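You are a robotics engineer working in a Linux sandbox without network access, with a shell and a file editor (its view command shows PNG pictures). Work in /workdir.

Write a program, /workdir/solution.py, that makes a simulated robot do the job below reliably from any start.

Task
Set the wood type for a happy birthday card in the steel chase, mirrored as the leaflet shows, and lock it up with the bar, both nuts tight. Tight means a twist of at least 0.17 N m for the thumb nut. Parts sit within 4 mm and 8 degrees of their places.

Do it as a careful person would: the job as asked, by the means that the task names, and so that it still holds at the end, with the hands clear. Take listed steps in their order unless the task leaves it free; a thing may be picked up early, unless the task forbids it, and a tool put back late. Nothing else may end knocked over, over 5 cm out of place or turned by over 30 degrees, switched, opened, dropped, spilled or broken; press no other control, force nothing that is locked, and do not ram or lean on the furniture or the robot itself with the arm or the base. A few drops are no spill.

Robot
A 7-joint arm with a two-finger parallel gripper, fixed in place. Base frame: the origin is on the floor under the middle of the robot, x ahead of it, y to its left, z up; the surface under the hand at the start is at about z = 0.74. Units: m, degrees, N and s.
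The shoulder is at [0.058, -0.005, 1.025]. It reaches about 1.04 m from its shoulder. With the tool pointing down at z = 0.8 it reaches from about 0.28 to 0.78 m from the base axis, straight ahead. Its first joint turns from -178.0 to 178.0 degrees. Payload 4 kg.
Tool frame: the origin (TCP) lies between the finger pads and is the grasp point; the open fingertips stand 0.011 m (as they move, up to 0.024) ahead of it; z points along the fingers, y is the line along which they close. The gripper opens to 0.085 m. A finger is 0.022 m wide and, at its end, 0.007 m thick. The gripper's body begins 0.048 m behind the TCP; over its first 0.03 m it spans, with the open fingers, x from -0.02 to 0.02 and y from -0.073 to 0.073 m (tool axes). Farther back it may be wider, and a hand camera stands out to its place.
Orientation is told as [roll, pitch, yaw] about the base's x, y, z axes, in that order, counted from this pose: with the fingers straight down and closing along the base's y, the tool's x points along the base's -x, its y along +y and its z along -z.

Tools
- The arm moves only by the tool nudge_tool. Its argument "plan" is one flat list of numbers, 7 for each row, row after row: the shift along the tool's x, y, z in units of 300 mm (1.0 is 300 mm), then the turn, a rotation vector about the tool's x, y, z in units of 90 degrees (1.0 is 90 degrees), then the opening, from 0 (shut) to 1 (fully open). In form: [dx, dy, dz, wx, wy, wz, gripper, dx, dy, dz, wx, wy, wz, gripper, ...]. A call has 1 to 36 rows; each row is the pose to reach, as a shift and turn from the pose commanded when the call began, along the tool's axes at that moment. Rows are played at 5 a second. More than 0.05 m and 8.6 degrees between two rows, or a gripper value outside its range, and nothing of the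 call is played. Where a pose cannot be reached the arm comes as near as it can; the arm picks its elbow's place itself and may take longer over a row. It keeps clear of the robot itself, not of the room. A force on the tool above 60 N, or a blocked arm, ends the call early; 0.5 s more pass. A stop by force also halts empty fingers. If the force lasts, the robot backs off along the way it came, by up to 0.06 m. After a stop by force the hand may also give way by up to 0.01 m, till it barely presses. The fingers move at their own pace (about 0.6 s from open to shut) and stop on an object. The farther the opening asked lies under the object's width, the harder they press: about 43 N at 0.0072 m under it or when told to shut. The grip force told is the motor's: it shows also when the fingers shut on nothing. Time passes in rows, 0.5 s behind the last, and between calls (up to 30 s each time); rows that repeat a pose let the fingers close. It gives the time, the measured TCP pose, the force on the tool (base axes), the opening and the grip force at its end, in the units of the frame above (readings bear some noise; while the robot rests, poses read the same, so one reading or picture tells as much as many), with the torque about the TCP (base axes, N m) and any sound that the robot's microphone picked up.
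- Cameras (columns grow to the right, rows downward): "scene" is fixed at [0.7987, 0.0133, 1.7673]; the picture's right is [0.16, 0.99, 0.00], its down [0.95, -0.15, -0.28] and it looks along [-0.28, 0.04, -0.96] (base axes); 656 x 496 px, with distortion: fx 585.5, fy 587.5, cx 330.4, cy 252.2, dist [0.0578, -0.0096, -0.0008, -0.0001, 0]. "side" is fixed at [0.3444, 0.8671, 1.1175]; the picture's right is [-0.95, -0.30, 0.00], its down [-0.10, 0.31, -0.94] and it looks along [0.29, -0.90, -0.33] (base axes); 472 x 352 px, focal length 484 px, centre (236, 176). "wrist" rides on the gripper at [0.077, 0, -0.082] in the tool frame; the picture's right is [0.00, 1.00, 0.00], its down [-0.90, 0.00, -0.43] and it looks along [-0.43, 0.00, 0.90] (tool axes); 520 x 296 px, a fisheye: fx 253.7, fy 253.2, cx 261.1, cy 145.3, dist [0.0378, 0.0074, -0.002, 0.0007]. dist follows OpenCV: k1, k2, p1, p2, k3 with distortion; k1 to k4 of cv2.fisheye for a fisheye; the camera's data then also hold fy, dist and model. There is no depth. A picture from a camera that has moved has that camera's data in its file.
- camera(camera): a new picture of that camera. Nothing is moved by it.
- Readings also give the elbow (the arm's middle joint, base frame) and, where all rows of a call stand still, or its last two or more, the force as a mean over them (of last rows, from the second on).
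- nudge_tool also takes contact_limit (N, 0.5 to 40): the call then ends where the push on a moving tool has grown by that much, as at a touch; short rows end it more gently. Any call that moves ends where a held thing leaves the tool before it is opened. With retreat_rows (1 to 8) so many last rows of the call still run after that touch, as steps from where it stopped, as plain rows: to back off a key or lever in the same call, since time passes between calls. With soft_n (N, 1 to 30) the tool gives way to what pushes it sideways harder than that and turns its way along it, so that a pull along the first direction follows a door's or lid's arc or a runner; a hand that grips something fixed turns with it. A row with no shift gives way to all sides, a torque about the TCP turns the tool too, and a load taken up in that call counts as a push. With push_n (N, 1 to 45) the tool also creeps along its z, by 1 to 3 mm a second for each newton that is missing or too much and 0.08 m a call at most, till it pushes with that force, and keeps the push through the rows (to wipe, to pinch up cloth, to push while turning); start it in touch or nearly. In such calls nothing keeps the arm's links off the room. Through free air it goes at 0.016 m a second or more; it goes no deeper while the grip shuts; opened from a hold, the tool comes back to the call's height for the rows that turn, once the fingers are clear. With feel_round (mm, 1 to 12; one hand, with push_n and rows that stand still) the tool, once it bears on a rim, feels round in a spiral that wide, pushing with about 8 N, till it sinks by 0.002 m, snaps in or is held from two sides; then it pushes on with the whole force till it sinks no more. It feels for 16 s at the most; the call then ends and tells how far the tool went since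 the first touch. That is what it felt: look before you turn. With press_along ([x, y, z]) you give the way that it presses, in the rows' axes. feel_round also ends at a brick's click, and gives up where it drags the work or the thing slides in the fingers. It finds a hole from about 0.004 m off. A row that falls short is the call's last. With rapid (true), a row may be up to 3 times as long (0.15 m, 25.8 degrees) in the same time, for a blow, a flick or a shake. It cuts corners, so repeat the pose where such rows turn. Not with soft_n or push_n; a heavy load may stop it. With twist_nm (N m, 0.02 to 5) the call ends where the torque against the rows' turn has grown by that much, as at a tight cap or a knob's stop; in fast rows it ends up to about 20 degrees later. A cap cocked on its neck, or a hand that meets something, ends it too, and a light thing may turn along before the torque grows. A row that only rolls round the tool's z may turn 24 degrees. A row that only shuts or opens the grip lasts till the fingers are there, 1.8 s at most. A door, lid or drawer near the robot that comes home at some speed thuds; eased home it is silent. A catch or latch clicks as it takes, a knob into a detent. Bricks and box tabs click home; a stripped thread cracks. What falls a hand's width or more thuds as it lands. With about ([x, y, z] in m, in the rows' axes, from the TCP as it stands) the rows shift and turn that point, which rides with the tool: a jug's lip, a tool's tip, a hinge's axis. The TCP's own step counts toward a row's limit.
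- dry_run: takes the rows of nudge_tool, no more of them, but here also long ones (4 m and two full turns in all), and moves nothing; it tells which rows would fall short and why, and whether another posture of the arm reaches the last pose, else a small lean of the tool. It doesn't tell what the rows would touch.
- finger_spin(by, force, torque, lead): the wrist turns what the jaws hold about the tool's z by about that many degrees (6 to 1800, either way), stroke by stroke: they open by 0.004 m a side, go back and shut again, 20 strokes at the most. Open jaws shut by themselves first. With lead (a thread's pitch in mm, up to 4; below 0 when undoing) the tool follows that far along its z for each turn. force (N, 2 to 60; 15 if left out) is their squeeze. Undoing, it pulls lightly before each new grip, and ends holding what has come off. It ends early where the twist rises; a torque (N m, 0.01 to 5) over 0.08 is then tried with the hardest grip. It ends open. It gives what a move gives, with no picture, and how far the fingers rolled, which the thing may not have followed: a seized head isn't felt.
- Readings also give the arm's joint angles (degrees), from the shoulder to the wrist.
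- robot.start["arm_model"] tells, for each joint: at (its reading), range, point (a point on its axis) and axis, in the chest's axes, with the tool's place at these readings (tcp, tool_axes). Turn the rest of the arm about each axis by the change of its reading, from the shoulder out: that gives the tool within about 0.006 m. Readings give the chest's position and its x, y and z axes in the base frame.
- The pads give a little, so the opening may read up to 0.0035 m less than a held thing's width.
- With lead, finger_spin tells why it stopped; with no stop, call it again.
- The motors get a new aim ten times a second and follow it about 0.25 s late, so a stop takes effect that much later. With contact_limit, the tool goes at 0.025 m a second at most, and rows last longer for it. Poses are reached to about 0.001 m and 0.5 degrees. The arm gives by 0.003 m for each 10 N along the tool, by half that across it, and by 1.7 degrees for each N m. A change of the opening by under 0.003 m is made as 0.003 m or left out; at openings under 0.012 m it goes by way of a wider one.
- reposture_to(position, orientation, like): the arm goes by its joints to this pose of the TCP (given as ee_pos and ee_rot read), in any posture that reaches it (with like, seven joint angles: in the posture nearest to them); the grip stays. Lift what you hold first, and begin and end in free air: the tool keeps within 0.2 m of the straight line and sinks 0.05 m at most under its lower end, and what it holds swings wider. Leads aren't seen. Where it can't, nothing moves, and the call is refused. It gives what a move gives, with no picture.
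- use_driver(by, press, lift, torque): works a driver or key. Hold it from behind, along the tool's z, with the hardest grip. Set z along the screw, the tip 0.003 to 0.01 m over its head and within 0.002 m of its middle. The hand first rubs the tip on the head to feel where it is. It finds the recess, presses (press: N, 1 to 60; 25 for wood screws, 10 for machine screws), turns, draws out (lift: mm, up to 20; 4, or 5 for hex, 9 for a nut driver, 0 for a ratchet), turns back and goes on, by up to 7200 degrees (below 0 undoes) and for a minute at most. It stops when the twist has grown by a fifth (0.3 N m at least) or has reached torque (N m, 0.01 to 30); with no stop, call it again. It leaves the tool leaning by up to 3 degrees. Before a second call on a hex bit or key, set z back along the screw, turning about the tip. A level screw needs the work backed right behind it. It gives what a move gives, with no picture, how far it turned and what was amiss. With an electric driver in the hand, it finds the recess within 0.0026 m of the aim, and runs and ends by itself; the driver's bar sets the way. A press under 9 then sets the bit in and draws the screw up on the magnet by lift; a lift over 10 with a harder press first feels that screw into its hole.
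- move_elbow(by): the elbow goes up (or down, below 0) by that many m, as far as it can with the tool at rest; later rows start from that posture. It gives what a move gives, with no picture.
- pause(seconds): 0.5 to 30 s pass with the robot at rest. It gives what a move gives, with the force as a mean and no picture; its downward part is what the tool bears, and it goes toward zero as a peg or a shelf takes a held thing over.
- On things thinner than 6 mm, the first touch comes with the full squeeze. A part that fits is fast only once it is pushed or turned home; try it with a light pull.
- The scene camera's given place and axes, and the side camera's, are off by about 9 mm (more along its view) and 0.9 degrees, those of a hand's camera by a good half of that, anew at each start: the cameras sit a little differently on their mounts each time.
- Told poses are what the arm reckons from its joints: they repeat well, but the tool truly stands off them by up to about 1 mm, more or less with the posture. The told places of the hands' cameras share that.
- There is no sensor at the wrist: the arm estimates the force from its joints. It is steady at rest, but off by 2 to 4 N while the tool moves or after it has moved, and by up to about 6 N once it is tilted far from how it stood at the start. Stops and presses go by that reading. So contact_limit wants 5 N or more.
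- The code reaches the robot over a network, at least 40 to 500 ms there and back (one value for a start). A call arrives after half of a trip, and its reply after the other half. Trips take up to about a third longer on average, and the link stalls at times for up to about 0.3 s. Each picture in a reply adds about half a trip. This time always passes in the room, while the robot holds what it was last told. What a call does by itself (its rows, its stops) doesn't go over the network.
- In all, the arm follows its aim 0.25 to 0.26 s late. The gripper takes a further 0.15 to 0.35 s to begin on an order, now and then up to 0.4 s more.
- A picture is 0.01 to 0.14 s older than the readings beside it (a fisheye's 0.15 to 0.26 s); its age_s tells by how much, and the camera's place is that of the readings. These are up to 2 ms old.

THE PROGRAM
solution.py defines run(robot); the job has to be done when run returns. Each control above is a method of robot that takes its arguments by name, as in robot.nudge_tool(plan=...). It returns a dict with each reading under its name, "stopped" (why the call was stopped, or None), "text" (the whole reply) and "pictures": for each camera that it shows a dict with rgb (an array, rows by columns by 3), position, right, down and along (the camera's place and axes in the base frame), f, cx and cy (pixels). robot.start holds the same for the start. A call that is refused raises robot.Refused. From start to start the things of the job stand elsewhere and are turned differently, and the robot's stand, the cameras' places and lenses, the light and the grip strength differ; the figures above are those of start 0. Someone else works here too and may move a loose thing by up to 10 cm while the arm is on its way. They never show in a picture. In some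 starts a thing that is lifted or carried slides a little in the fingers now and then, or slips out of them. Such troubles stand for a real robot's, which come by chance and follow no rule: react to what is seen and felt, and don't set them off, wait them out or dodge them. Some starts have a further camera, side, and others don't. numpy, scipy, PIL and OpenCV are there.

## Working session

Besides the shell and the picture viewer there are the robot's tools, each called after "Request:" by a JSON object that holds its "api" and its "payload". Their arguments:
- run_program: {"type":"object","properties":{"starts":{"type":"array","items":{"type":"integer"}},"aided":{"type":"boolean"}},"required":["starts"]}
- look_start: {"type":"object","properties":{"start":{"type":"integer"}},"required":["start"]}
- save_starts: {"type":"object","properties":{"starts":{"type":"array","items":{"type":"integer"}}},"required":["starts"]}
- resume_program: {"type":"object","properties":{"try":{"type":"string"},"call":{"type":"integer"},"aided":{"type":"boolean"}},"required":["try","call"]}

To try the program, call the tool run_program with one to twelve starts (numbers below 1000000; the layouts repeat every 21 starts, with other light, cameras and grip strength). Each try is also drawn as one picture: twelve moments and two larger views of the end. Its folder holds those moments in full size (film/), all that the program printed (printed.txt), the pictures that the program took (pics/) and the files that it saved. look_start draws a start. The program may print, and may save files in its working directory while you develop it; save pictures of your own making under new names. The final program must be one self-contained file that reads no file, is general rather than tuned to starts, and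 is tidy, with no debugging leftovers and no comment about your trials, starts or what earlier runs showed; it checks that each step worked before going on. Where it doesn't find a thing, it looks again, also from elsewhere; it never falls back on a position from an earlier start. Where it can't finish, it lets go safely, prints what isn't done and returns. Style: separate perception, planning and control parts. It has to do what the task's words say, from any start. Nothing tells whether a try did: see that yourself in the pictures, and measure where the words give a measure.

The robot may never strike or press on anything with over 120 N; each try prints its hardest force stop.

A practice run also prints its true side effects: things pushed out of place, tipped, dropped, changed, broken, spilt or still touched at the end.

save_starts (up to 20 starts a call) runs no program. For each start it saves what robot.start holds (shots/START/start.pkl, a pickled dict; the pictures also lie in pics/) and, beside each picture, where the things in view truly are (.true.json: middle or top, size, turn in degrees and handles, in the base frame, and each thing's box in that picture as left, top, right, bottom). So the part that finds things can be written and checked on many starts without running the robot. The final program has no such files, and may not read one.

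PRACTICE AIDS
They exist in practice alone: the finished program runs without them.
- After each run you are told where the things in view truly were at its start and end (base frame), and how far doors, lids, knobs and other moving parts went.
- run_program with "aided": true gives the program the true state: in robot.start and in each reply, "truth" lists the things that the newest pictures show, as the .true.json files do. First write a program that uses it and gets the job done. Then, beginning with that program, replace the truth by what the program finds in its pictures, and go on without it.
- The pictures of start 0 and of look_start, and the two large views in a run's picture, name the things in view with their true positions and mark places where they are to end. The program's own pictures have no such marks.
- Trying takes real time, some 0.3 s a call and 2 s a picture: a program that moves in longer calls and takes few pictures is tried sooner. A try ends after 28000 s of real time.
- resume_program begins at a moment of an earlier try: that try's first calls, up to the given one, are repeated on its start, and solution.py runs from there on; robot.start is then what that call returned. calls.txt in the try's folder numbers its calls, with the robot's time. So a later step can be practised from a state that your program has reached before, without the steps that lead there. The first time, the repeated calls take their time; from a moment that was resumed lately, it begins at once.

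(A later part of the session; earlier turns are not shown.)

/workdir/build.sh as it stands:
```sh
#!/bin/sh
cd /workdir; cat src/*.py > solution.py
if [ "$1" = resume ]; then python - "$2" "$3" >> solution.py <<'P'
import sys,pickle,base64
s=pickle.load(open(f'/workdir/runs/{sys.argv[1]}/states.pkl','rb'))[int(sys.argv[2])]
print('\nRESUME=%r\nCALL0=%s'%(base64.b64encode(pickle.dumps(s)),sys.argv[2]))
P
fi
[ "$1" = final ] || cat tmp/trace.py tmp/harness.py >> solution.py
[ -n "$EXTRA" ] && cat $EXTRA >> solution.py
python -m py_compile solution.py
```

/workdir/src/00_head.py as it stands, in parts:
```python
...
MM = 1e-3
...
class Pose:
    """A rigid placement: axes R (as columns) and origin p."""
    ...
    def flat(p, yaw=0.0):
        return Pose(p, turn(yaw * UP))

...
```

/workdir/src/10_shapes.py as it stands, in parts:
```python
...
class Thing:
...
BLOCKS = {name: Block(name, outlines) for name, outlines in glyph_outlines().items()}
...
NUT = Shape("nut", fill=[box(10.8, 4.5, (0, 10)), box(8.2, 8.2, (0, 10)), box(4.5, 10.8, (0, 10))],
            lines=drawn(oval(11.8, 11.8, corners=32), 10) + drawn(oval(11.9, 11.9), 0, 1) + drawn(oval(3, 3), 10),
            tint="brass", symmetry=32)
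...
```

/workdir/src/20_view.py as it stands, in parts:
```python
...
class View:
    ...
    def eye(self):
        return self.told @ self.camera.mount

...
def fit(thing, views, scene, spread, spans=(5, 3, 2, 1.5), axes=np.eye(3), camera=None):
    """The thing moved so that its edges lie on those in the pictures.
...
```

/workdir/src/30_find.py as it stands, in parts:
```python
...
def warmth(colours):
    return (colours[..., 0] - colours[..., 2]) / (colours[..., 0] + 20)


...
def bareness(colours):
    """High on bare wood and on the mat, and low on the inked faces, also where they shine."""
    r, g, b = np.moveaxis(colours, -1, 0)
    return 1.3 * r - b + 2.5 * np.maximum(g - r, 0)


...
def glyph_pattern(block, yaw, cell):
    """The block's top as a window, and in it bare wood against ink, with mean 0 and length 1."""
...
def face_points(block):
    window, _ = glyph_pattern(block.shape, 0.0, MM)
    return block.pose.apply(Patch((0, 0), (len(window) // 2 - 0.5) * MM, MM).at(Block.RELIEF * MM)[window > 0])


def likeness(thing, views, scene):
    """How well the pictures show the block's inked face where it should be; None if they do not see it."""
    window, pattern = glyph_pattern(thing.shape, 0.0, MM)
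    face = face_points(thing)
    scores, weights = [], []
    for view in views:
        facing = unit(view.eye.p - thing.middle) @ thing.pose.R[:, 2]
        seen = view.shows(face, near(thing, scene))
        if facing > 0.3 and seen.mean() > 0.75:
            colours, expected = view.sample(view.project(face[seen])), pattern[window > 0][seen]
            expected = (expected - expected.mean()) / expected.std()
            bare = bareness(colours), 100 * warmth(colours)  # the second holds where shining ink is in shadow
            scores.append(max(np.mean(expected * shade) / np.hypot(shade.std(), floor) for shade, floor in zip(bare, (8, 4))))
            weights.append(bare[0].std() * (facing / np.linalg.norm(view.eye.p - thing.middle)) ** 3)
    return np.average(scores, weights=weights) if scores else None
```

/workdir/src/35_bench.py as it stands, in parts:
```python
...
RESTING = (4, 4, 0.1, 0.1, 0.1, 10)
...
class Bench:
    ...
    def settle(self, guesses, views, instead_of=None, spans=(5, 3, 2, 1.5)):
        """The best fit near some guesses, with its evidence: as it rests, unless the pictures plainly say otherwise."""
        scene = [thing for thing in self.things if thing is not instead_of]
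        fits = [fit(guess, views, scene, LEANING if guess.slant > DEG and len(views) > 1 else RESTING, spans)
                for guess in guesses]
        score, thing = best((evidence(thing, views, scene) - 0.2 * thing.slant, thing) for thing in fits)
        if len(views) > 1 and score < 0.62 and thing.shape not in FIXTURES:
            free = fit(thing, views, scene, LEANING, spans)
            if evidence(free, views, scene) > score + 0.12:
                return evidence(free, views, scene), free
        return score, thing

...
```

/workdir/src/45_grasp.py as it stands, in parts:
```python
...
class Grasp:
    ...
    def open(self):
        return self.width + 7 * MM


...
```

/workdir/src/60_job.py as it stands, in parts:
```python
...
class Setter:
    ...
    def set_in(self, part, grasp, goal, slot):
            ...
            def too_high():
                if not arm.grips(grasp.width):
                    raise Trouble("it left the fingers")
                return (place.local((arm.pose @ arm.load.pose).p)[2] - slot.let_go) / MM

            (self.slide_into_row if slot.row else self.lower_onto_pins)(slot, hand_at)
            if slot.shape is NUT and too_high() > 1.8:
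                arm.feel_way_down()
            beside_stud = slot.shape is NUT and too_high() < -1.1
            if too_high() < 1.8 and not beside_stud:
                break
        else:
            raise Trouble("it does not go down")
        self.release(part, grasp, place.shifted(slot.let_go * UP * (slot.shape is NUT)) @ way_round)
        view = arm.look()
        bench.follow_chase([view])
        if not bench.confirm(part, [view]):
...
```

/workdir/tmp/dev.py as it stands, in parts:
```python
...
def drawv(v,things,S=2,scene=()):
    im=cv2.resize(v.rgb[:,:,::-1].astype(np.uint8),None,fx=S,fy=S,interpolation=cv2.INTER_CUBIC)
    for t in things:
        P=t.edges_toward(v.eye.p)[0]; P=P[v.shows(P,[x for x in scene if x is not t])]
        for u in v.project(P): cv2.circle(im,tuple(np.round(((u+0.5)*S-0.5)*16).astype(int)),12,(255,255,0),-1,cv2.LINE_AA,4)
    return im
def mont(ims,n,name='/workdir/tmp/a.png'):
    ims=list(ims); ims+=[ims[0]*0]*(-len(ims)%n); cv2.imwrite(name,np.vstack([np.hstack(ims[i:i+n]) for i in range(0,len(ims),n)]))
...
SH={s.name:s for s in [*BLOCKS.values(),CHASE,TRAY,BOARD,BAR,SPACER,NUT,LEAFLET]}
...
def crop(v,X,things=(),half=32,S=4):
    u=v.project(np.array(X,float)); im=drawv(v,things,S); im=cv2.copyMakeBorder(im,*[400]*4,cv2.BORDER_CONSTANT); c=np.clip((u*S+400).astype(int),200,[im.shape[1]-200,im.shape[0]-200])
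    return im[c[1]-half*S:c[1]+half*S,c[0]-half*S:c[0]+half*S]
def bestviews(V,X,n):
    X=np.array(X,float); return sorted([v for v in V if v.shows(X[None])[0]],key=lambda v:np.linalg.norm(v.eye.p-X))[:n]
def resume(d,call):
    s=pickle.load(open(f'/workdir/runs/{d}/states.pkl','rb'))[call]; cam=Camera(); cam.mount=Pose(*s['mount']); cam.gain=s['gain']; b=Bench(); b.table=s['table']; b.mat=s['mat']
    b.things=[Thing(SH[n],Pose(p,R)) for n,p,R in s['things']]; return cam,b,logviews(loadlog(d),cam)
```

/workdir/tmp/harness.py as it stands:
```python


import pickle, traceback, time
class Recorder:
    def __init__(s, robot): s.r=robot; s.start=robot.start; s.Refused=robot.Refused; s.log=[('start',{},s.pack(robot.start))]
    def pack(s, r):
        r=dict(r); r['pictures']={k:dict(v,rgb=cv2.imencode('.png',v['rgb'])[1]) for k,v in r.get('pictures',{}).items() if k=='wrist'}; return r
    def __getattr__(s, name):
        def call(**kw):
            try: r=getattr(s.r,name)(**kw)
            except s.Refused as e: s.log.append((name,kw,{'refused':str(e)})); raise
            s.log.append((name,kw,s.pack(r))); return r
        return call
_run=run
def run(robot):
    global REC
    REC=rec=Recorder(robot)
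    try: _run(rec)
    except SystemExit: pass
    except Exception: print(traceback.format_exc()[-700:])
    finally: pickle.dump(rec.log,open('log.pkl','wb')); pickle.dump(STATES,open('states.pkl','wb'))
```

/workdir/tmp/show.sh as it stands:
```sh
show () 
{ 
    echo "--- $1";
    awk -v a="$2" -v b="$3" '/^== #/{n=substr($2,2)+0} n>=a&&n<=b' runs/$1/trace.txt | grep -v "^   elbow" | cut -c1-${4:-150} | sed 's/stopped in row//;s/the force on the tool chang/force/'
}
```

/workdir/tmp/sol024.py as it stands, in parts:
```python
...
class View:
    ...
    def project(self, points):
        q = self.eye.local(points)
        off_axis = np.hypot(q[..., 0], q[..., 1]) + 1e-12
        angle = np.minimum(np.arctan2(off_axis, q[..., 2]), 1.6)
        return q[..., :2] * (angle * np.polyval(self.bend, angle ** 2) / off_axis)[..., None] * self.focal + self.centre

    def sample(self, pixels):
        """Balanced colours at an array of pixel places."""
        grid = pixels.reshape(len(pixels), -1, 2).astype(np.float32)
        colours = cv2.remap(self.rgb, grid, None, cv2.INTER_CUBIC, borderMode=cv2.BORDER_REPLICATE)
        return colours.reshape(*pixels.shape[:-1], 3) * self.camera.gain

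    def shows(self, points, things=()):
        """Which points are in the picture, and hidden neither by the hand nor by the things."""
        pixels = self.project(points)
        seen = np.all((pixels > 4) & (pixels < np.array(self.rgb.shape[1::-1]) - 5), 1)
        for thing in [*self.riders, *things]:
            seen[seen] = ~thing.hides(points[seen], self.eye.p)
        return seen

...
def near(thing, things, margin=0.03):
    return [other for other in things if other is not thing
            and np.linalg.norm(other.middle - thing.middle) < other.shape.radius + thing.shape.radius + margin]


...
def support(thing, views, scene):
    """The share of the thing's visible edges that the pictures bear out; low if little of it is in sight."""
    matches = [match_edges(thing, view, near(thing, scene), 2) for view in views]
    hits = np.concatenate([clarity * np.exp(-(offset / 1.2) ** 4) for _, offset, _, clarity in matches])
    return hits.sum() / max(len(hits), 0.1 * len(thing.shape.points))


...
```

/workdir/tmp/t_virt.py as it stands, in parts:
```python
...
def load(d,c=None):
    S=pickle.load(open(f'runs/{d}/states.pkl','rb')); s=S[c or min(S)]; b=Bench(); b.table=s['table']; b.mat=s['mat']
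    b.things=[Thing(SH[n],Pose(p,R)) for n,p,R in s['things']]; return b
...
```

View /workdir/tmp/a.png

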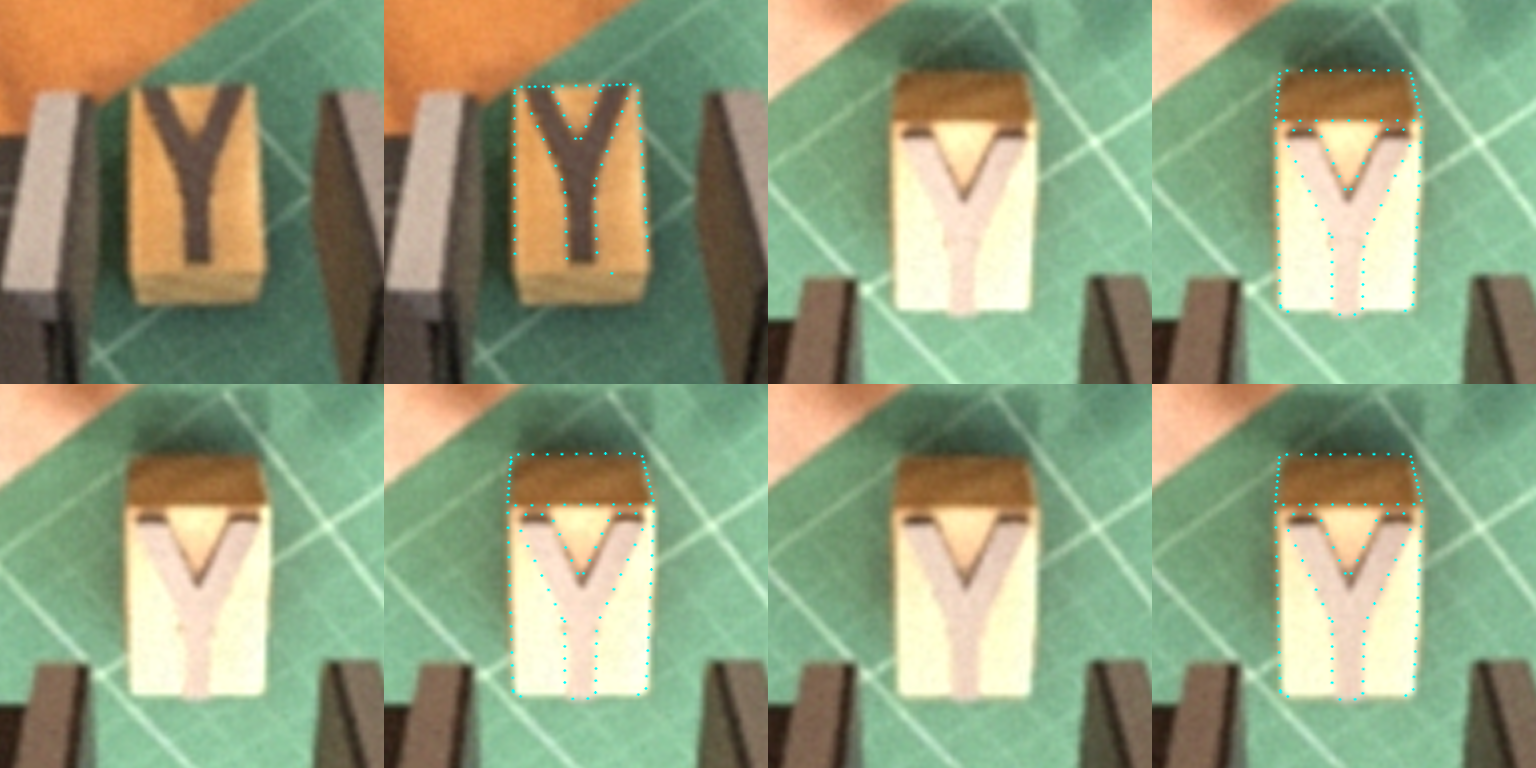

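```bash
cd /workdir && ls runs | tail -32 | tr '\n' ' '; cat > tmp/t_like.py <<'E'
exec(open('/workdir/tmp/dev.py').read())
import os
def cues(thing,view,scene):
    window, pattern = glyph_pattern(thing.shape, 0.0, MM); face=face_points(thing)
    seen=view.shows(face,near(thing,scene))
    if seen.mean()<0.75: return None
    c,e=view.sample(view.project(face[seen])),pattern[window>0][seen]; e=(e-e.mean())/e.std()
    r,g,b=c.T
    out=[]
    for sh,fl in [(bareness(c),8),(100*warmth(c),4),(g,8),(np.minimum(2*g-r-b,30),4)]:
        out.append(np.mean(e*sh)/np.hypot(sh.std(),fl))
    return out
R=[]
for d in sorted(os.listdir('/workdir/runs')):
    if d[:3] not in ('027','029','030') or not os.path.exists(f'/workdir/runs/{d}/states.pkl'): continue
    S=pickle.load(open(f'/workdir/runs/{d}/states.pkl','rb')); ks=sorted(S)
    if not ks: continue
    cam,b,V=resume(d,ks[0])
    for k in ks:
        s=S[k]; b.things=[Thing(SH[n],Pose(p,R_)) for n,p,R_ in s['things']]; cam.gain=s['gain']
        vs=[v for v in V if k<v.call<k+5]
        if not vs: continue
        v=vs[0]
        bl=[t for t in b.things if isinstance(t.shape,Block) and t.side==0 and np.linalg.norm(t.middle-v.hand.p)<0.075]
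        for t in sorted(bl,key=lambda t:np.linalg.norm(t.middle-v.hand.p))[:1]:
            t2=fit(t,[v],[x for x in b.things if x is not t],RESTING,(2,1.5)); c=cues(t2,v,[x for x in b.things if x is not t])
            if c is None: continue
            riv=[cues(Thing(sh,t2.pose@Pose.flat((0,0,0),a)),v,[x for x in b.things if x is not t]) for sh in BLOCKS.values() if sh.width==t.shape.width for a in (0,np.pi) if not(sh is t.shape and (a==0 or sh.reversible))]
            riv=[r for r in riv if r]
            R.append((d,v.call,t.shape.name,support(t2,[v],[x for x in b.things if x is not t]),np.array(c),np.max(riv,0) if riv else np.zeros(4)))
pickle.dump(R,open('/workdir/tmp/like.pkl','wb'))
C=np.array([r[4] for r in R]); Q=np.array([r[5] for r in R]); print(len(R))
for name,ix in [('old',[0,1]),('+g',[0,1,2]),('+y',[0,1,3]),('b,g',[0,2]),('all',[0,1,2,3])]:
    c,q=C[:,ix].max(1),Q[:,ix].max(1); print(name,np.percentile(c,[0,1,2,5,10,50]),'margin',np.percentile(c-q,[0,1,2,5,10,50]))
for r in sorted(R,key=lambda r:r[4][:2].max())[:16]: print(r[0],r[1],r[2],'%.2f'%r[3],r[4],r[5])
E
timeout 560 python -u tmp/t_like.py
```

```text
024_start23 024_start26 024_start54 024_start71 024_start72 024_start74 024_start81 025_start23 026_start23 027_start24 027_start25 027_start27 027_start28 027_start31 027_start34 027_start35 027_start36 028_start37 028_start38 028_start40 028_start73 029_start43 029_start44 029_start45 029_start46 029_start48 029_start49 030_start43 030_start44 030_start45 030_start46 030_start48 294
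old [-0.16 -0.07  0.03  0.58  0.69  0.85] margin [-0.52 -0.38 -0.24  0.03  0.08  0.2 ]
+g [-0.07  0.19  0.2   0.58  0.69  0.85] margin [-0.52 -0.19 -0.08  0.03  0.08  0.2 ]
+y [0.01 0.33 0.57 0.65 0.72 0.85] margin [-0.45 -0.13 -0.01  0.06  0.09  0.2 ]
b,g [-0.08  0.18  0.2   0.58  0.65  0.81] margin [-0.54 -0.19 -0.06 -0.03  0.01  0.19]
all [0.01 0.33 0.57 0.66 0.72 0.85] margin [-0.45 -0.13 -0.01  0.06  0.09  0.2 ]
030_start44 278 Y 0.66 [-0.16 -0.21  0.2   0.81] [0.27 0.25 0.23 0.62]
030_start44 298 Y 0.68 [-0.15 -0.22  0.2   0.82] [0.22 0.21 0.24 0.65]
030_start44 531 Y 0.69 [-0.15 -0.19  0.19  0.81] [0.25 0.3  0.22 0.6 ]
027_start27 168 H 0.15 [-0.15 -0.07 -0.08  0.01] [0.46 0.25 0.45 0.32]
030_start44 433 Y 0.69 [-0.03 -0.14  0.25  0.85] [0.13 0.2  0.27 0.69]
030_start44 327 Y 0.70 [ 0.03 -0.14  0.26  0.84] [0.09 0.16 0.29 0.71]
030_start44 395 Y 0.71 [ 0.03 -0.13  0.24  0.84] [0.1  0.17 0.28 0.73]
027_start31 352 Y 0.26 [ 0.04 -0.39  0.19  0.34] [0.37 0.3  0.34 0.41]
030_start44 414 Y 0.74 [ 0.05 -0.08  0.26  0.83] [0.07 0.2  0.3  0.72]
030_start44 173 P 0.06 [-0.07  0.07 -0.12 -0.16] [0.28 0.21 0.34 0.34]
030_start44 502 Y 0.71 [ 0.11 -0.09  0.28  0.84] [0.04 0.14 0.31 0.72]
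027_start36 516 B 0.31 [ 0.02  0.17 -0.22 -0.2 ] [0.36 0.49 0.09 0.07]
027_start31 380 D 0.35 [0.47 0.45 0.39 0.34] [0.59 0.49 0.5  0.42]
027_start31 518 I 0.40 [0.49 0.47 0.4  0.45] [0. 0. 0. 0.]
029_start46 446 H 0.87 [0.58 0.21 0.52 0.46] [0.26 0.07 0.38 0.57]
029_start46 533 H 0.79 [0.59 0.24 0.54 0.52] [0.27 0.07 0.4  0.59]
```

```bash
cd /workdir && . tmp/show.sh; grep -n "nut" runs/030_start45/trace.txt | head -30 | cut -c1-140; echo; awk '/right nut/{c++} c>=1' runs/030_start45/trace.txt | grep -v elbow | cut -c1-150 | head -48
```

```text
3:known chase leaflet tray tray board bar spacer nut nut E T A A I D Y * H L Y P * B P H R | missing [] table 740.4
260:   adopt [('nut', 0, '0', '698.6 -200.2 745.4'), ('nut', 0, '6', '704.7 77.2 751.4')] ['1.73', '1.68'] doubt []
262:known chase leaflet spacer * Y P P A H * Y A D H T R I B tray tray board bar nut nut E L | missing [] table 740.4
275:== #548 t961 the left nut
277:   confirm nut True 0.79 moved -0.7 -0.4 -0.0 0.0 0.0 0.0 
284:   confirm nut True 0.67 moved 0.2 -0.1 0.0 -0.0 -0.0 -0.0 slot 0.1 0.2 6.0 0.0 -0.0 -60.0
285:== #561 t987 the left nut
309:== #728 t1200 the right nut
311:   confirm nut True 0.66 moved 0.6 0.7 0.0 0.0 -0.0 2.4 
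317:   adopt [('nut', 0, '0', '683.8 2.6 745.4')] ['2.00', '0.60', '0.47'] doubt []
320:== #751 t1236 the right nut
321:   confirm nut True 0.81 moved 0.1 -0.2 -0.0 0.0 -0.0 0.0 
327:   adopt [('nut', 0, '0', '616.2 -74.9 774.4')] ['1.93'] doubt []
330:== #773 t1274 the right nut
331:   confirm nut True 0.69 moved -0.2 -0.0 0.0 0.0 -0.0 0.0 slot -84.3 72.6 16.3 -0.0 -0.0 -88.7
368:   adopt [('nut', 0, '0', '480.1 -269.9 745.2')] ['1.92'] doubt []
370:known chase leaflet spacer * Y P P A H * Y A D H T R I B bar nut tray tray board nut E L | missing [] table 740.2
373:== #871 t1434 the right nut
375:   confirm nut True 0.78 moved -0.4 0.0 0.0 0.0 0.0 0.0 
407:== #920 t1527 the right nut
408:   confirm nut True 0.81 moved -0.2 0.2 -0.0 0.0 -0.0 0.0 
442:== #969 t1610 the right nut
443:   confirm nut True 0.79 moved 1.1 0.1 -0.0 0.0 -0.0 0.0 
481:   adopt [('nut', 0, '0', '450.7 -299.3 745.3')] ['1.94'] doubt []
483:known chase leaflet spacer * Y P P A H * Y A D H T R I B bar nut tray tray board nut E L | missing [] table 740.3
486:== #1068 t1789 the right nut
488:   confirm nut True 0.73 moved -0.3 -0.1 0.0 0.0 -0.0 -0.0 
521:== #1118 t1870 the right nut
522:   confirm nut True 0.78 moved -0.1 0.1 -0.0 0.0 -0.0 0.0 

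== #728 t1200 the right nut
   confirm nut True 0.66 moved 0.6 0.7 0.0 0.0 -0.0 2.4 
   #734 picked at 704.3 77.5 751.4 side 0 slant 6 w 24.0 open 25.2 grasp 0.0 0.0 29.1 tilt 0 j 3.2 57.0 -12.7 63.3 17.7 57.1 72.4
   DROP -89.4 59.8 36.3 0.8 -2.3 72.0
  !! TROUBLE #737 test drop
  recover #737 
   chase True 0.88 -0.0 0.2 -0.1 -0.0 -0.0 -0.1
   adopt [('nut', 0, '0', '683.8 2.6 745.4')] ['2.00', '0.60', '0.47'] doubt []
   missing []
   chase True 0.77 0.1 -0.3 -0.0 -0.0 -0.0 0.0
== #751 t1236 the right nut
   confirm nut True 0.81 moved 0.1 -0.2 -0.0 0.0 -0.0 0.0 
   #756 picked at 684.0 2.4 745.4 side 0 slant 0 w 24.0 open 24.1 grasp -3.9 1.0 29.1 tilt 0 j 4.8 56.2 9.8 64.7 -9.3 59.8 -9.7
   DROP -41.1 36.3 36.0 -0.0 0.2 -21.8
  !! TROUBLE #759 test drop
  recover #759 
   chase True 0.88 0.0 0.1 -0.0 -0.0 -0.0 0.0
   adopt [('nut', 0, '0', '616.2 -74.9 774.4')] ['1.93'] doubt []
   missing []
   chase True 0.83 0.1 -0.2 0.1 -0.0 0.0 -0.1
== #773 t1274 the right nut
   confirm nut True 0.69 moved -0.2 -0.0 0.0 0.0 -0.0 0.0 slot -84.3 72.6 16.3 -0.0 -0.0 -88.7
   #778 picked at 616.1 -75.1 774.5 side 0 slant 0 w 24.0 open 24.1 grasp 0.0 0.0 29.1 tilt 0 j -17.3 48.4 -17.7 78.8 16.1 55.2 86.3
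   in hand: ('0.2 -0.0 0.2 0.0 0.4 -0.0', '0.80')
   chase True 0.89 0.0 0.4 0.0 -0.0 0.0 0.1
   #781 move  at -0.3 0.0 12.7 0.2 0.2 59.9 F -1.7 -0.8 0.3
   #782 move  at -0.2 -0.3 0.2 0.2 0.2 59.9 F -1.1 0.9 1.7
   in hand: ('0.0 0.0 0.1 0.0 0.3 -0.0', '0.80')
   chase True 0.91 -0.1 0.2 -0.0 -0.0 0.0 -0.1
   #785 move  at -0.2 0.1 13.1 0.1 0.1 60.1 F -1.3 2.6 -0.5
   #786 move  at 0.0 0.1 -0.0 0.1 0.1 60.1 F -1.5 1.0 -0.1
   in hand: ('-0.1 -0.0 0.0 0.0 0.3 -0.0', '0.79')
   chase True 0.90 -0.2 -0.2 -0.0 -0.0 0.0 0.0
   #789 move  at 0.9 0.2 13.0 0.1 -0.0 59.8 F -1.2 0.1 -2.4
   #790 move STOP stopped in row 5: the force on the tool chang at 1.6 0.0 9.5 0.1 -0.0 59.8 F -0.5 0.4 -1.5
   #791 felt way down -0.6 -0.6 -0.3 -0.0 -0.1 60.0 : [0.0001, 0.0, 1.0248] | chest axes: [[1.0, 0.0, 0.0], [0.0, 1.0, 0.0], [0.0, 0.0, 1.0]] | stoppe
   in hand: ('0.1 0.0 0.1 -0.0 0.3 0.0', '0.81')
   chase True 0.91 -0.2 0.1 0.0 -0.0 0.0 0.0
   #794 move  at 0.5 -0.9 13.1 0.3 -0.0 60.0 F -0.5 -0.2 -1.3
   #795 move  at 0.1 -0.7 -0.3 0.3 0.1 60.0 F -0.4 -0.5 1.2
   in hand: ('0.0 0.0 0.0 -0.0 0.2 0.0', '0.78')
   chase True 0.91 0.2 -0.4 0.0 -0.0 0.0 0.0
   #798 move  at -1.0 0.0 13.0 0.1 -0.1 60.0 F -0.5 0.5 -0.2
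   #799 move  at -0.9 0.1 -0.3 0.1 -0.1 60.0 F 0.4 0.3 1.8
   in hand: ('-0.0 0.0 0.0 -0.0 0.3 0.0', '0.81')
   chase True 0.90 0.1 0.4 0.0 -0.0 0.0 -0.1
   #802 move  at 0.3 1.1 12.6 -0.1 0.1 60.0 F 0.3 1.5 1.2
   #803 move STOP stopped in row 5: the force on the tool chang at -0.2 1.1 8.9 -0.1 0.1 60.0 F -0.9 1.1 1.4
```

```bash
cd /workdir && . tmp/show.sh; show 030_start43 600 700 150 | head -50; ls runs/030_start43
```

```text
--- 030_start43
== #616 t1154 the bar
   confirm bar True 0.70 moved -0.6 -0.1 0.0 0.0 -0.0 -0.1 
   #621 picked at 721.0 122.0 764.1 side 0 slant 0 w 38.8 open 40.0 grasp 0.0 2.0 32.5 tilt 0 j 14.4 62.5 11.5 47.0 -10.6 71.2 -4.8
   DROP 0.4 0.2 42.1 -0.1 -0.2 0.3
  !! TROUBLE #624 test drop
  recover #624 
   chase True 0.94 -0.1 -0.1 -0.0 -0.0 0.0 0.1
   adopt [] ['1.29', '0.67', '0.66'] doubt ['bar']
   examined bar 472.7 80.9 756.3 5 -> []
   missing ['bar']
   chase True 0.67 -0.1 0.1 -0.0 -0.0 -0.0 -0.1
== #648 t1208 the bar
   adopt [] ['1.39', '1.00', '0.87'] doubt ['bar', 'bar']
   examined bar 472.8 79.2 756.3 5 -> []
   examined bar 197.2 220.6 742.7 3 -> []
   adopt [] ['1.26'] doubt ['bar']
   examined bar 475.8 97.2 779.2 5 -> []
   adopt [] ['1.13', '0.77', '0.65'] doubt ['bar']
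   examined bar 469.6 81.1 756.3 5 -> []
   adopt [] ['1.02', '0.91', '0.84', '0.80', '0.52'] doubt ['bar']
   examined bar 470.7 79.1 756.3 5 -> []
   adopt [] ['0.99', '0.70', '0.66', '0.64', '0.58'] doubt ['bar']
   examined bar 471.9 85.4 756.3 5 -> []
   adopt [] ['1.10', '0.78'] doubt ['bar']
   adopt [] ['0.56', '0.55', '0.46', '0.45', '0.44', '0.42'] doubt ['L', 'L']
   examined bar 477.1 83.1 756.3 5 -> []
   adopt [] ['0.99', '0.75', '0.57', '0.51'] doubt ['bar']
   examined bar 620.0 579.1 750.2 5 -> []
   adopt [] ['1.07', '0.63', '0.57', '0.47'] doubt ['bar']
   adopt [] ['0.57', '0.55', '0.53', '0.52', '0.52', '0.50'] doubt ['L']
   examined bar 639.5 99.0 766.6 5 -> []
   adopt [] ['1.14'] doubt ['bar']
   examined bar 787.1 15.7 779.3 4 -> []
   adopt [] ['0.63', '0.58', '0.56', '0.53', '0.50', '0.48'] doubt ['L', 'I', 'L']
   adopt [] ['1.13'] doubt ['bar']
   examined bar 787.6 40.4 779.2 4 -> []
   adopt [] ['1.12', '1.04', '0.72', '0.62', '0.52'] doubt ['bar', 'bar']
   examined bar 590.0 574.0 748.9 5 -> []
   examined bar 740.0 741.7 750.3 3 -> []
  !! TROUBLE #874 it is not to be found
  recover #874 afresh
   adopt [('chase', 0, '0', '525.4 78.2 751.1')] ['1.56', '0.70', '0.64', '0.62', '0.60'] doubt []
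   adopt [('tray', 0, '0', '600.1 -174.0 745.7'), ('tray', 0, '0', '599.7 375.7 745.7')] ['1.92', '1.79', '0.83', '0.80'] doubt []
   adopt [('board', 0, '0', '690.3 122.4 747.1')] ['1.67'] doubt []
   confirm tray True 0.86 moved 0.1 -0.3 -0.0 -0.1 0.0 0.0 
   confirm board True 0.68 moved 5.5 -0.2 -0.1 -0.0 0.0 -0.1 
   confirm tray True 0.84 moved 0.1 -0.1 -0.1 -0.0 0.0 0.0 
   adopt [('nut', 0, '0', '690.5 -46.2 745.1'), ('nut', 0, '0', '688.1 201.9 751.0')] ['1.63', '1.62', '0.43'] doubt []
   adopt [('E', 0, '0', '659.9 427.6 756.7'), ('L', 0, '0', '660.1 -174.5 756.8')] ['0.86', '0.83', '0.51', '0.49', '0.46', '0.45'] doubt []
calls.txt
film
film.png
log.pkl
pics
printed.txt
solution.py
states.pkl
trace.txt
```

```bash
cd /workdir && cat > tmp/t43.py <<'E'
exec(open('/workdir/tmp/dev.py').read())
cam,b,V=resume('030_start43',648)
vs=[v for v in V if 624<v.call<648]
print([v.call for v in vs])
cam2,b2,V2=resume('030_start45',773)
ws=[v for v in V2 if v.call in (775,780,784)]
mont([drawv(v,[],1) for v in vs[:6]]+[drawv(v,[],1) for v in ws],3)
E
python tmp/t43.py
```

```text
[628, 630, 632, 634, 636, 638, 640, 642, 644, 646]
```

View /workdir/tmp/a.png

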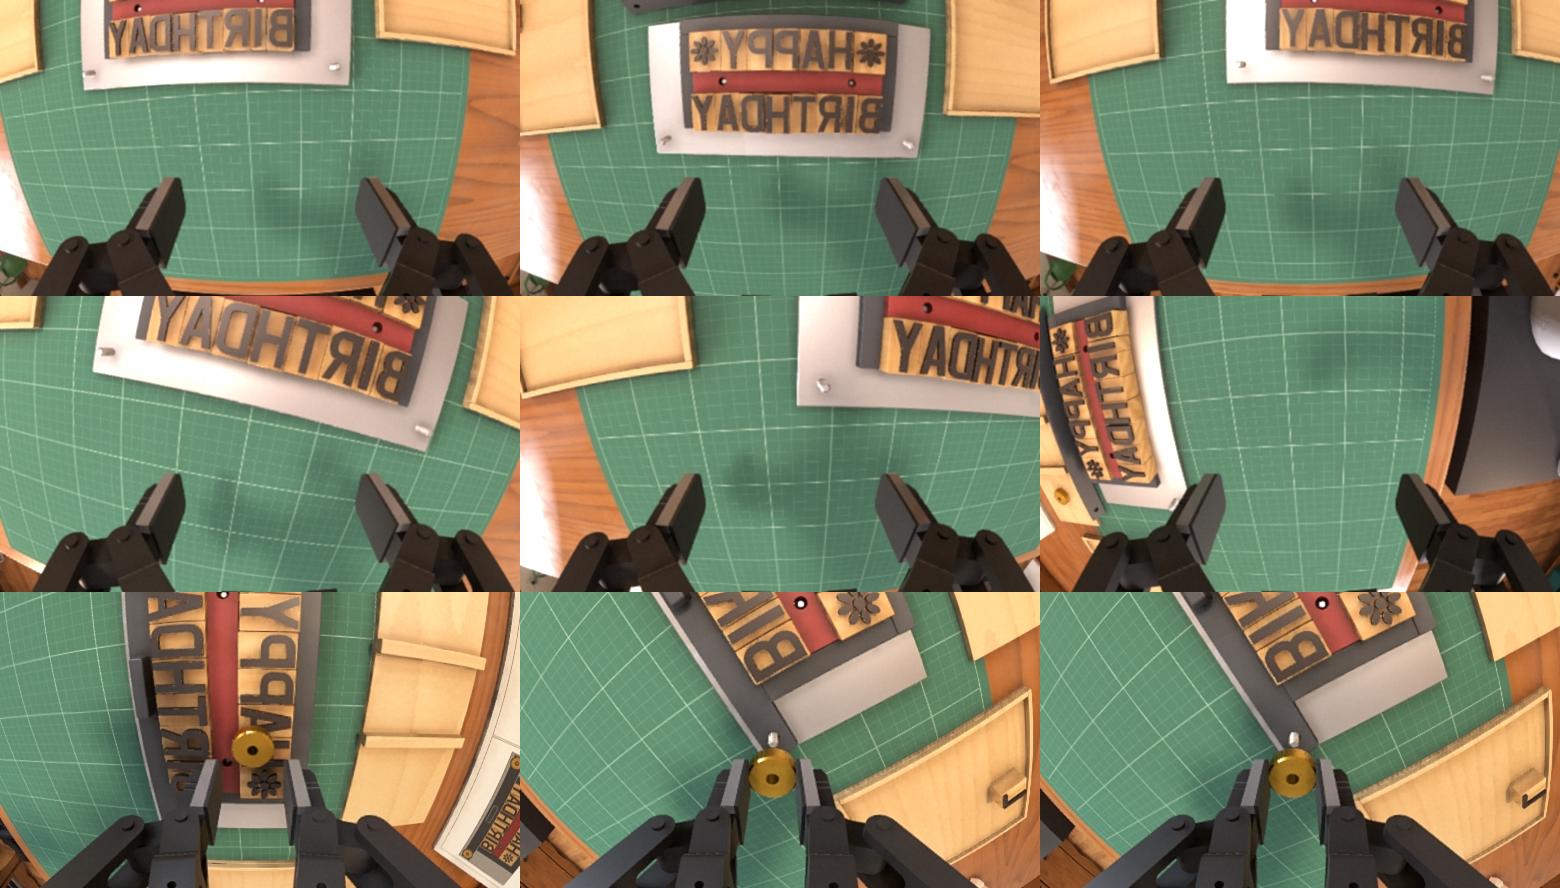

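```bash
cd /workdir && cat > tmp/t43.py <<'E'
exec(open('/workdir/tmp/dev.py').read())
cam,b,V=resume('030_start43',648)
X=np.array([0.62,0.1,0.755])
vs=bestviews([v for v in V if 648<v.call<874],X,60)
ims=[drawv(v,[],1) for v in vs[:60:10]]
cam2,b2,V2=resume('030_start45',773)
P={550:None,730:[704.3,77.5,751.4],753:[684,2.4,745.4],775:[616.1,-75.1,774.5]}
c=[]
for v in V2:
    if v.call in (730,753,775,873): 
        p=np.array(P.get(v.call) or [480.1,-269.9,745.2])/1e3
        c.append(cv2.resize(crop(v,p,[],32,6),(390,390)))
mont(ims,3); a=cv2.imread('/workdir/tmp/a.png'); c+=[c[0]*0]*(4-len(c)); cv2.imwrite('/workdir/tmp/a.png',np.vstack([a,np.hstack(c)]))
E
python tmp/t43.py
```

```text
(no output)
```

View /workdir/tmp/a.png

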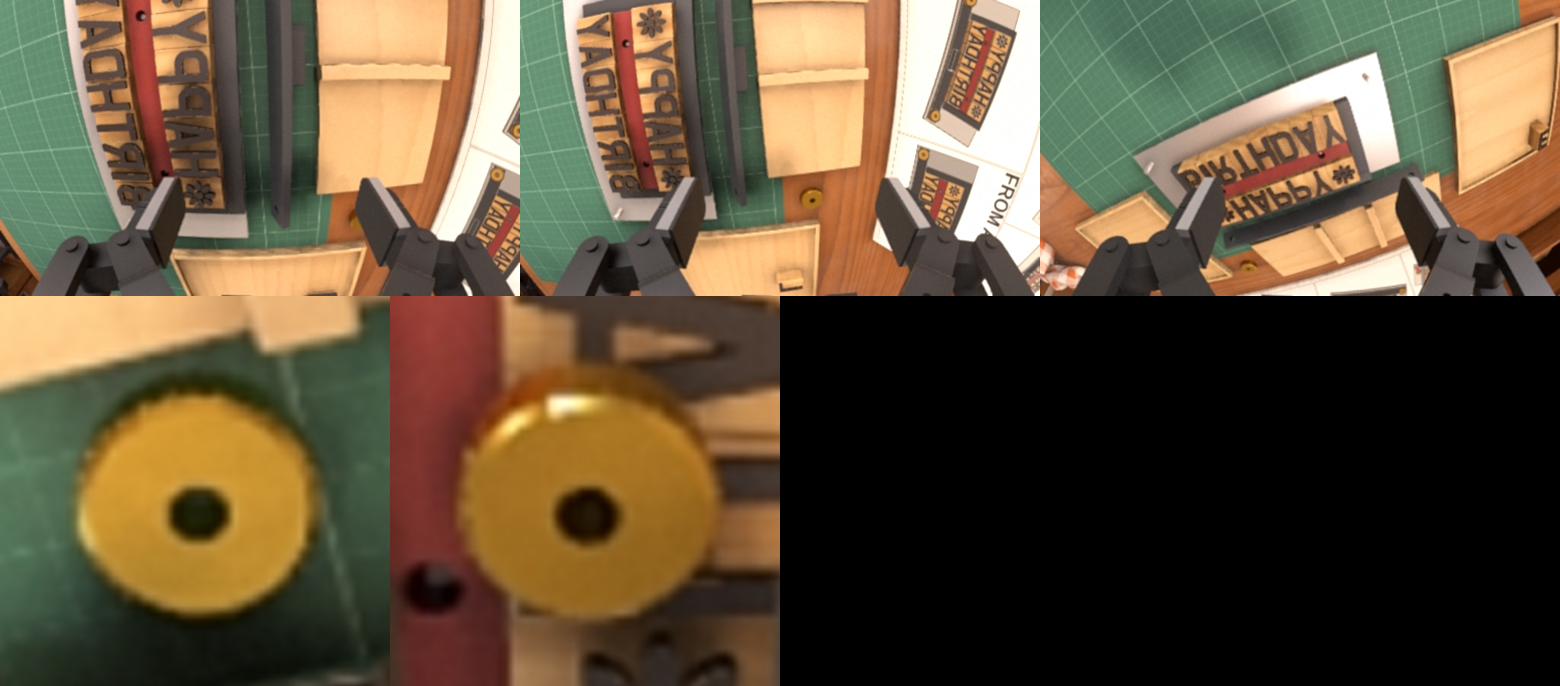

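```bash
cd /workdir && cat > tmp/t45.py <<'E'
exec(open('/workdir/tmp/dev.py').read())
S=pickle.load(open('/workdir/runs/030_start45/states.pkl','rb'))
cam,b,V=resume('030_start45',773)
c=[]
for k in (548,728,751,773,871,920,969,1068):
    v=[v for v in V if v.call>k][0]
    nuts=[Thing(NUT,Pose(p,R)) for n,p,R in S[k]['things'] if n=='nut']
    n=min(nuts,key=lambda n:np.linalg.norm(n.middle-v.hand.p)); print(k,v.call,n.middle*1e3)
    c.append(cv2.resize(crop(v,n.middle,[],32,6),(380,380)))
mont(c,4)
E
python tmp/t45.py
```

```text
548 551 [ 698.59 -200.23  745.38]
728 731 [703.76  76.8  751.45]
751 753 [683.97   2.6  745.36]
773 775 [616.32 -75.09 774.45]
871 874 [ 480.14 -269.86  745.25]
920 922 [ 450.   -300.    745.38]
969 971 [ 450.   -300.    745.38]
1068 1071 [ 450.71 -299.33  745.25]
```

View /workdir/tmp/a.png

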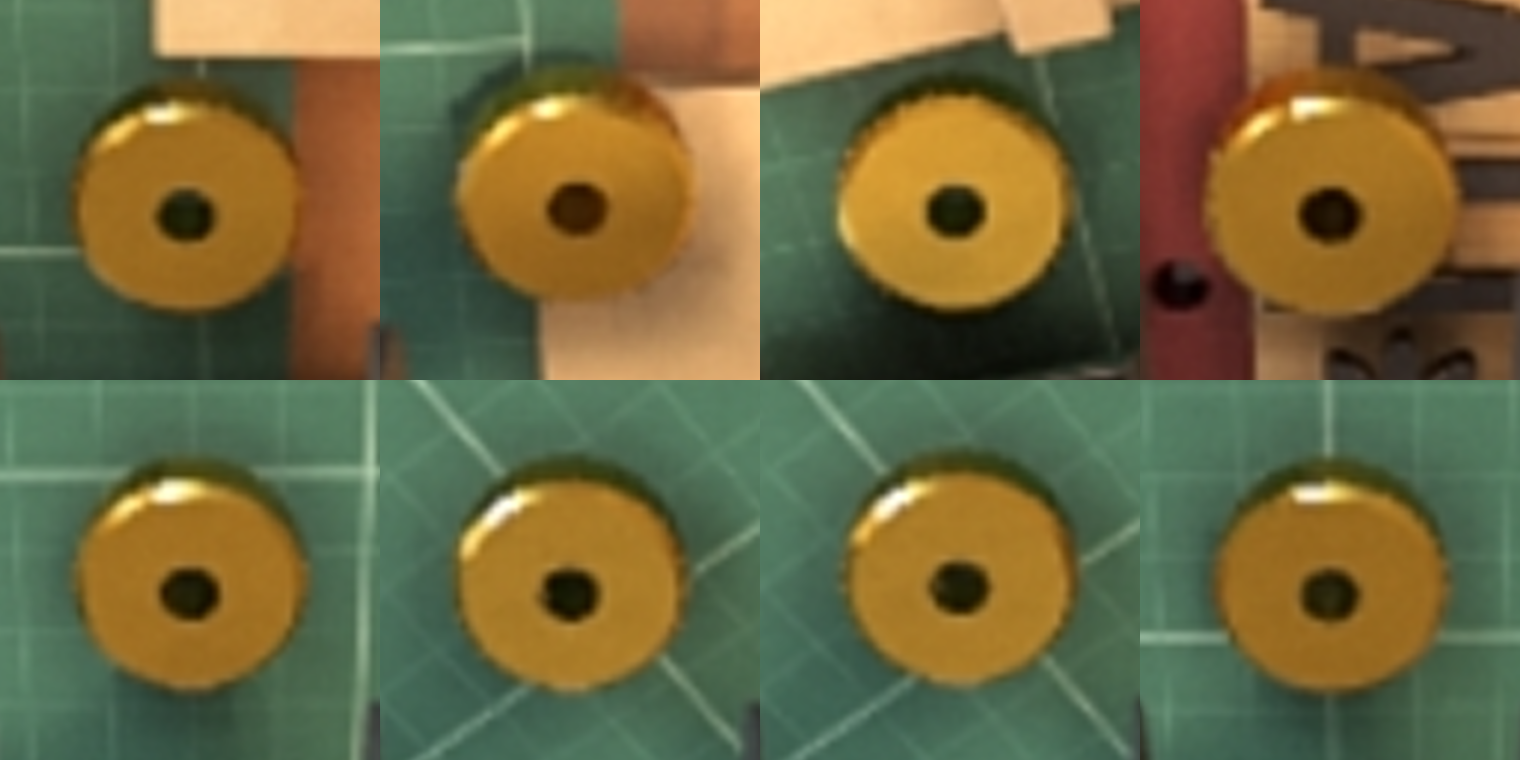

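```bash
cd /workdir && python - <<'E'
import re
def sub(f,a,b):
    s=open(f).read(); assert s.count(a)==1,(f,a,s.count(a)); open(f,'w').write(s.replace(a,b))
sub('src/30_find.py','''            bare = bareness(colours), 100 * warmth(colours)  # the second holds where shining ink is in shadow
            scores.append(max(np.mean(expected * shade) / np.hypot(shade.std(), floor) for shade, floor in zip(bare, (8, 4))))
            weights.append(bare[0].std() * (facing / np.linalg.norm(view.eye.p - thing.middle)) ** 3)''',
'''            # Ink differs from wood in one way in plain light, in another in shadow, and in a third in glare.
            cues = bareness(colours) / 8, 25 * warmth(colours), np.minimum(colours @ [-1, 2, -1], 30) / 4
            scores.append(max(np.mean(expected * cue) / np.hypot(cue.std(), 1) for cue in cues))
            weights.append(cues[0].std() * (facing / np.linalg.norm(view.eye.p - thing.middle)) ** 3)''')
sub('src/35_bench.py','''        scene = [thing for thing in self.things if thing is not instead_of]
        fits =''','''        if not guesses:
            return 0.0, None
        scene = [thing for thing in self.things if thing is not instead_of]
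        fits =''')
E
cp src/60_job.py tmp/60_bak.py; sed -i 's/beside_stud = slot.shape is NUT and too_high() < -1.1/beside_stud = False/' src/60_job.py; ./build.sh resume 030_start45 773; cp tmp/60_bak.py src/60_job.py
```

```text
(no output)
```

Request:
{"api": "resume_program", "payload": {"try": "030_start45", "call": 773, "aided": true}}

```text
start 45: the program ran to its end; ended at 6158 s after 5081 calls; force stops 0; side effects: none; picture: runs/031_start45/film.png
truly, at the start (base frame, m): type chase middle [0.592, -0.04, 0.751], turned -92.0 degrees; daisy block middle [0.65, 0.277, 0.757], turned -87.0 degrees; letter h block middle [0.59, 0.173, 0.757], turned -89.0 degrees; letter a block middle [0.65, 0.225, 0.757], turned -92.0 degrees; letter p block middle [0.59, 0.277, 0.757], turned -93.0 degrees; letter p block middle [0.647, -0.391, 0.757], turned 17.0 degrees; letter y block middle [0.641, 0.181, 0.757], turned -138.0 degrees; daisy block middle [0.65, -0.273, 0.757], turned -90.0 degrees; letter b block middle [0.59, -0.377, 0.757], turned -92.0 degrees; letter i block middle [0.71, 0.173, 0.757], turned -91.0 degrees; letter r block middle [0.57, -0.258, 0.757], turned 168.0 degrees; letter t block middle [0.71, 0.225, 0.757], turned -93.0 degrees; letter h block middle [0.65, -0.325, 0.757], turned -88.0 degrees; letter d block middle [0.59, 0.225, 0.757], turned -91.0 degrees; letter a block middle [0.578, -0.333, 0.757], turned 170.0 degrees; letter y block middle [0.71, -0.273, 0.757], turned -91.0 degrees
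truly, at the end (base frame, m): type chase middle [0.592, -0.039, 0.751], turned -91.0 degrees; daisy block middle [0.627, 0.028, 0.758], turned -91.0 degrees; letter h block middle [0.624, -0.084, 0.758], turned -91.0 degrees; letter a block middle [0.624, -0.061, 0.758], turned -91.0 degrees; letter p block middle [0.625, -0.018, 0.758], turned -91.0 degrees; letter p block middle [0.625, -0.039, 0.758], turned -91.0 degrees; letter y block middle [0.575, 0.033, 0.758], turned -91.0 degrees; daisy block middle [0.623, -0.109, 0.758], turned 89.0 degrees; letter b block middle [0.571, -0.11, 0.758], turned -91.0 degrees; letter i block middle [0.571, -0.092, 0.758], turned -91.0 degrees; letter r block middle [0.572, -0.075, 0.758], turned -91.0 degrees; letter t block middle [0.572, -0.053, 0.758], turned -91.0 degrees; letter h block middle [0.573, -0.032, 0.758], turned -91.0 degrees; letter d block middle [0.574, -0.01, 0.758], turned -91.0 degrees; letter a block middle [0.574, 0.011, 0.758], turned -91.0 degrees; letter y block middle [0.627, 0.004, 0.758], turned -91.0 degrees
#821 the right nut trouble: it does not sit in its place
#1527 the right nut trouble: it does not get tight
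#2226 the right nut trouble: it does not get tight
#2986 the right nut trouble: it does not get tight
#3691 the right nut trouble: it does not get tight
#4394 the right nut trouble: it does not get tight
#5150 the right nut trouble: it does not get tight
#5851 the right nut trouble: it does not get tight
Stopped (it does not get tight). Not done: the right nut.
```

```bash
cd /workdir; grep -v elbow runs/031_start45/trace.txt | cut -c1-140 | head -44
```

```text
== #773 t1274 the left nut
   chase True 0.69 0.1 -0.7 -0.0 -0.0 -0.0 0.1
   #775 gauge True -0.1 0.1 -0.3 0.76
   twist felt 3 turned 122 drops 0.19 0.42 0.29 0.18 0.33 grip 34.8
   chase True 0.84 -0.3 1.1 0.0 -0.0 0.0 0.0
== #809 t1315 the right nut
   confirm nut True 0.70 moved -0.2 -0.0 0.0 0.0 -0.0 -0.0 slot -84.2 72.7 16.4 -0.0 -0.0 -88.7
   #814 picked at 616.0 -74.8 774.5 side 0 slant 0 w 24.0 open 24.1 grasp 0.0 0.0 29.1 tilt 0 j -16.1 48.0 -15.5 78.8 14.2 55.1 87.2
   in hand: ('0.2 0.0 0.3 -0.0 0.3 -0.0', '0.74')
   chase True 0.88 -0.1 0.3 0.0 -0.0 0.0 0.0
   #817 move  at 0.2 0.0 13.2 -0.1 0.2 60.1 F -1.1 -0.2 0.2
   #818 move  at -0.0 0.0 -0.2 -0.1 0.2 60.1 F -1.1 -0.3 0.6
   chase True 0.89 -0.2 -0.3 0.0 -0.0 0.0 -0.0
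   confirm nut True 0.62 moved 2.4 3.8 -0.0 -0.0 -0.0 0.0 slot -3.9 2.3 6.0 0.0 -0.0 60.0
  !! TROUBLE #821 it does not sit in its place
  recover #821 
   chase True 0.86 0.5 0.1 -0.0 0.0 0.0 -0.1
   missing []
== #828 t1341 the right nut
   chase True 0.77 -0.1 0.0 0.0 -0.0 -0.0 -0.1
   #830 gauge True -0.2 0.3 0.4 0.65
   twist felt 0 turned 260 drops  grip 34.5
   chase True 0.80 0.2 0.6 -0.1 0.0 0.0 -0.1
   #868 gauge True -0.2 0.2 -0.6 0.66
   twist felt 0 turned 260 drops  grip 34.8
   chase True 0.77 0.5 -1.4 0.0 -0.0 -0.0 0.1
   #906 gauge True -0.0 -0.0 -0.8 0.64
   twist felt 0 turned 260 drops 0.07 grip 34.7
   chase True 0.76 -1.4 0.8 0.0 -0.0 -0.0 0.4
   #946 gauge True 0.2 -0.4 0.3 0.68
   twist felt 0 turned 260 drops  grip 34.3
   chase True 0.77 1.3 -0.3 0.0 -0.0 -0.0 -0.5
   #984 gauge True 0.1 -0.1 0.8 0.73
   twist felt 0 turned 260 drops  grip 34.3
   chase True 0.78 -0.1 0.3 -0.0 0.0 -0.0 0.1
   #1022 gauge True -0.0 0.2 -0.1 0.73
   twist felt 0 turned 260 drops  grip 34.7
   chase True 0.76 -0.0 -0.1 0.0 -0.0 -0.0 0.0
   #1060 gauge True -0.0 0.2 -0.3 0.71
   twist felt 0 turned 260 drops  grip 34.9
   chase True 0.78 -0.6 0.2 0.0 -0.0 -0.0 0.3
   #1098 gauge True 0.1 0.3 -0.2 0.73
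   twist felt 0 turned 260 drops  grip 35.1
   chase True 0.78 -0.0 0.4 0.0 0.0 -0.0 -0.2
```

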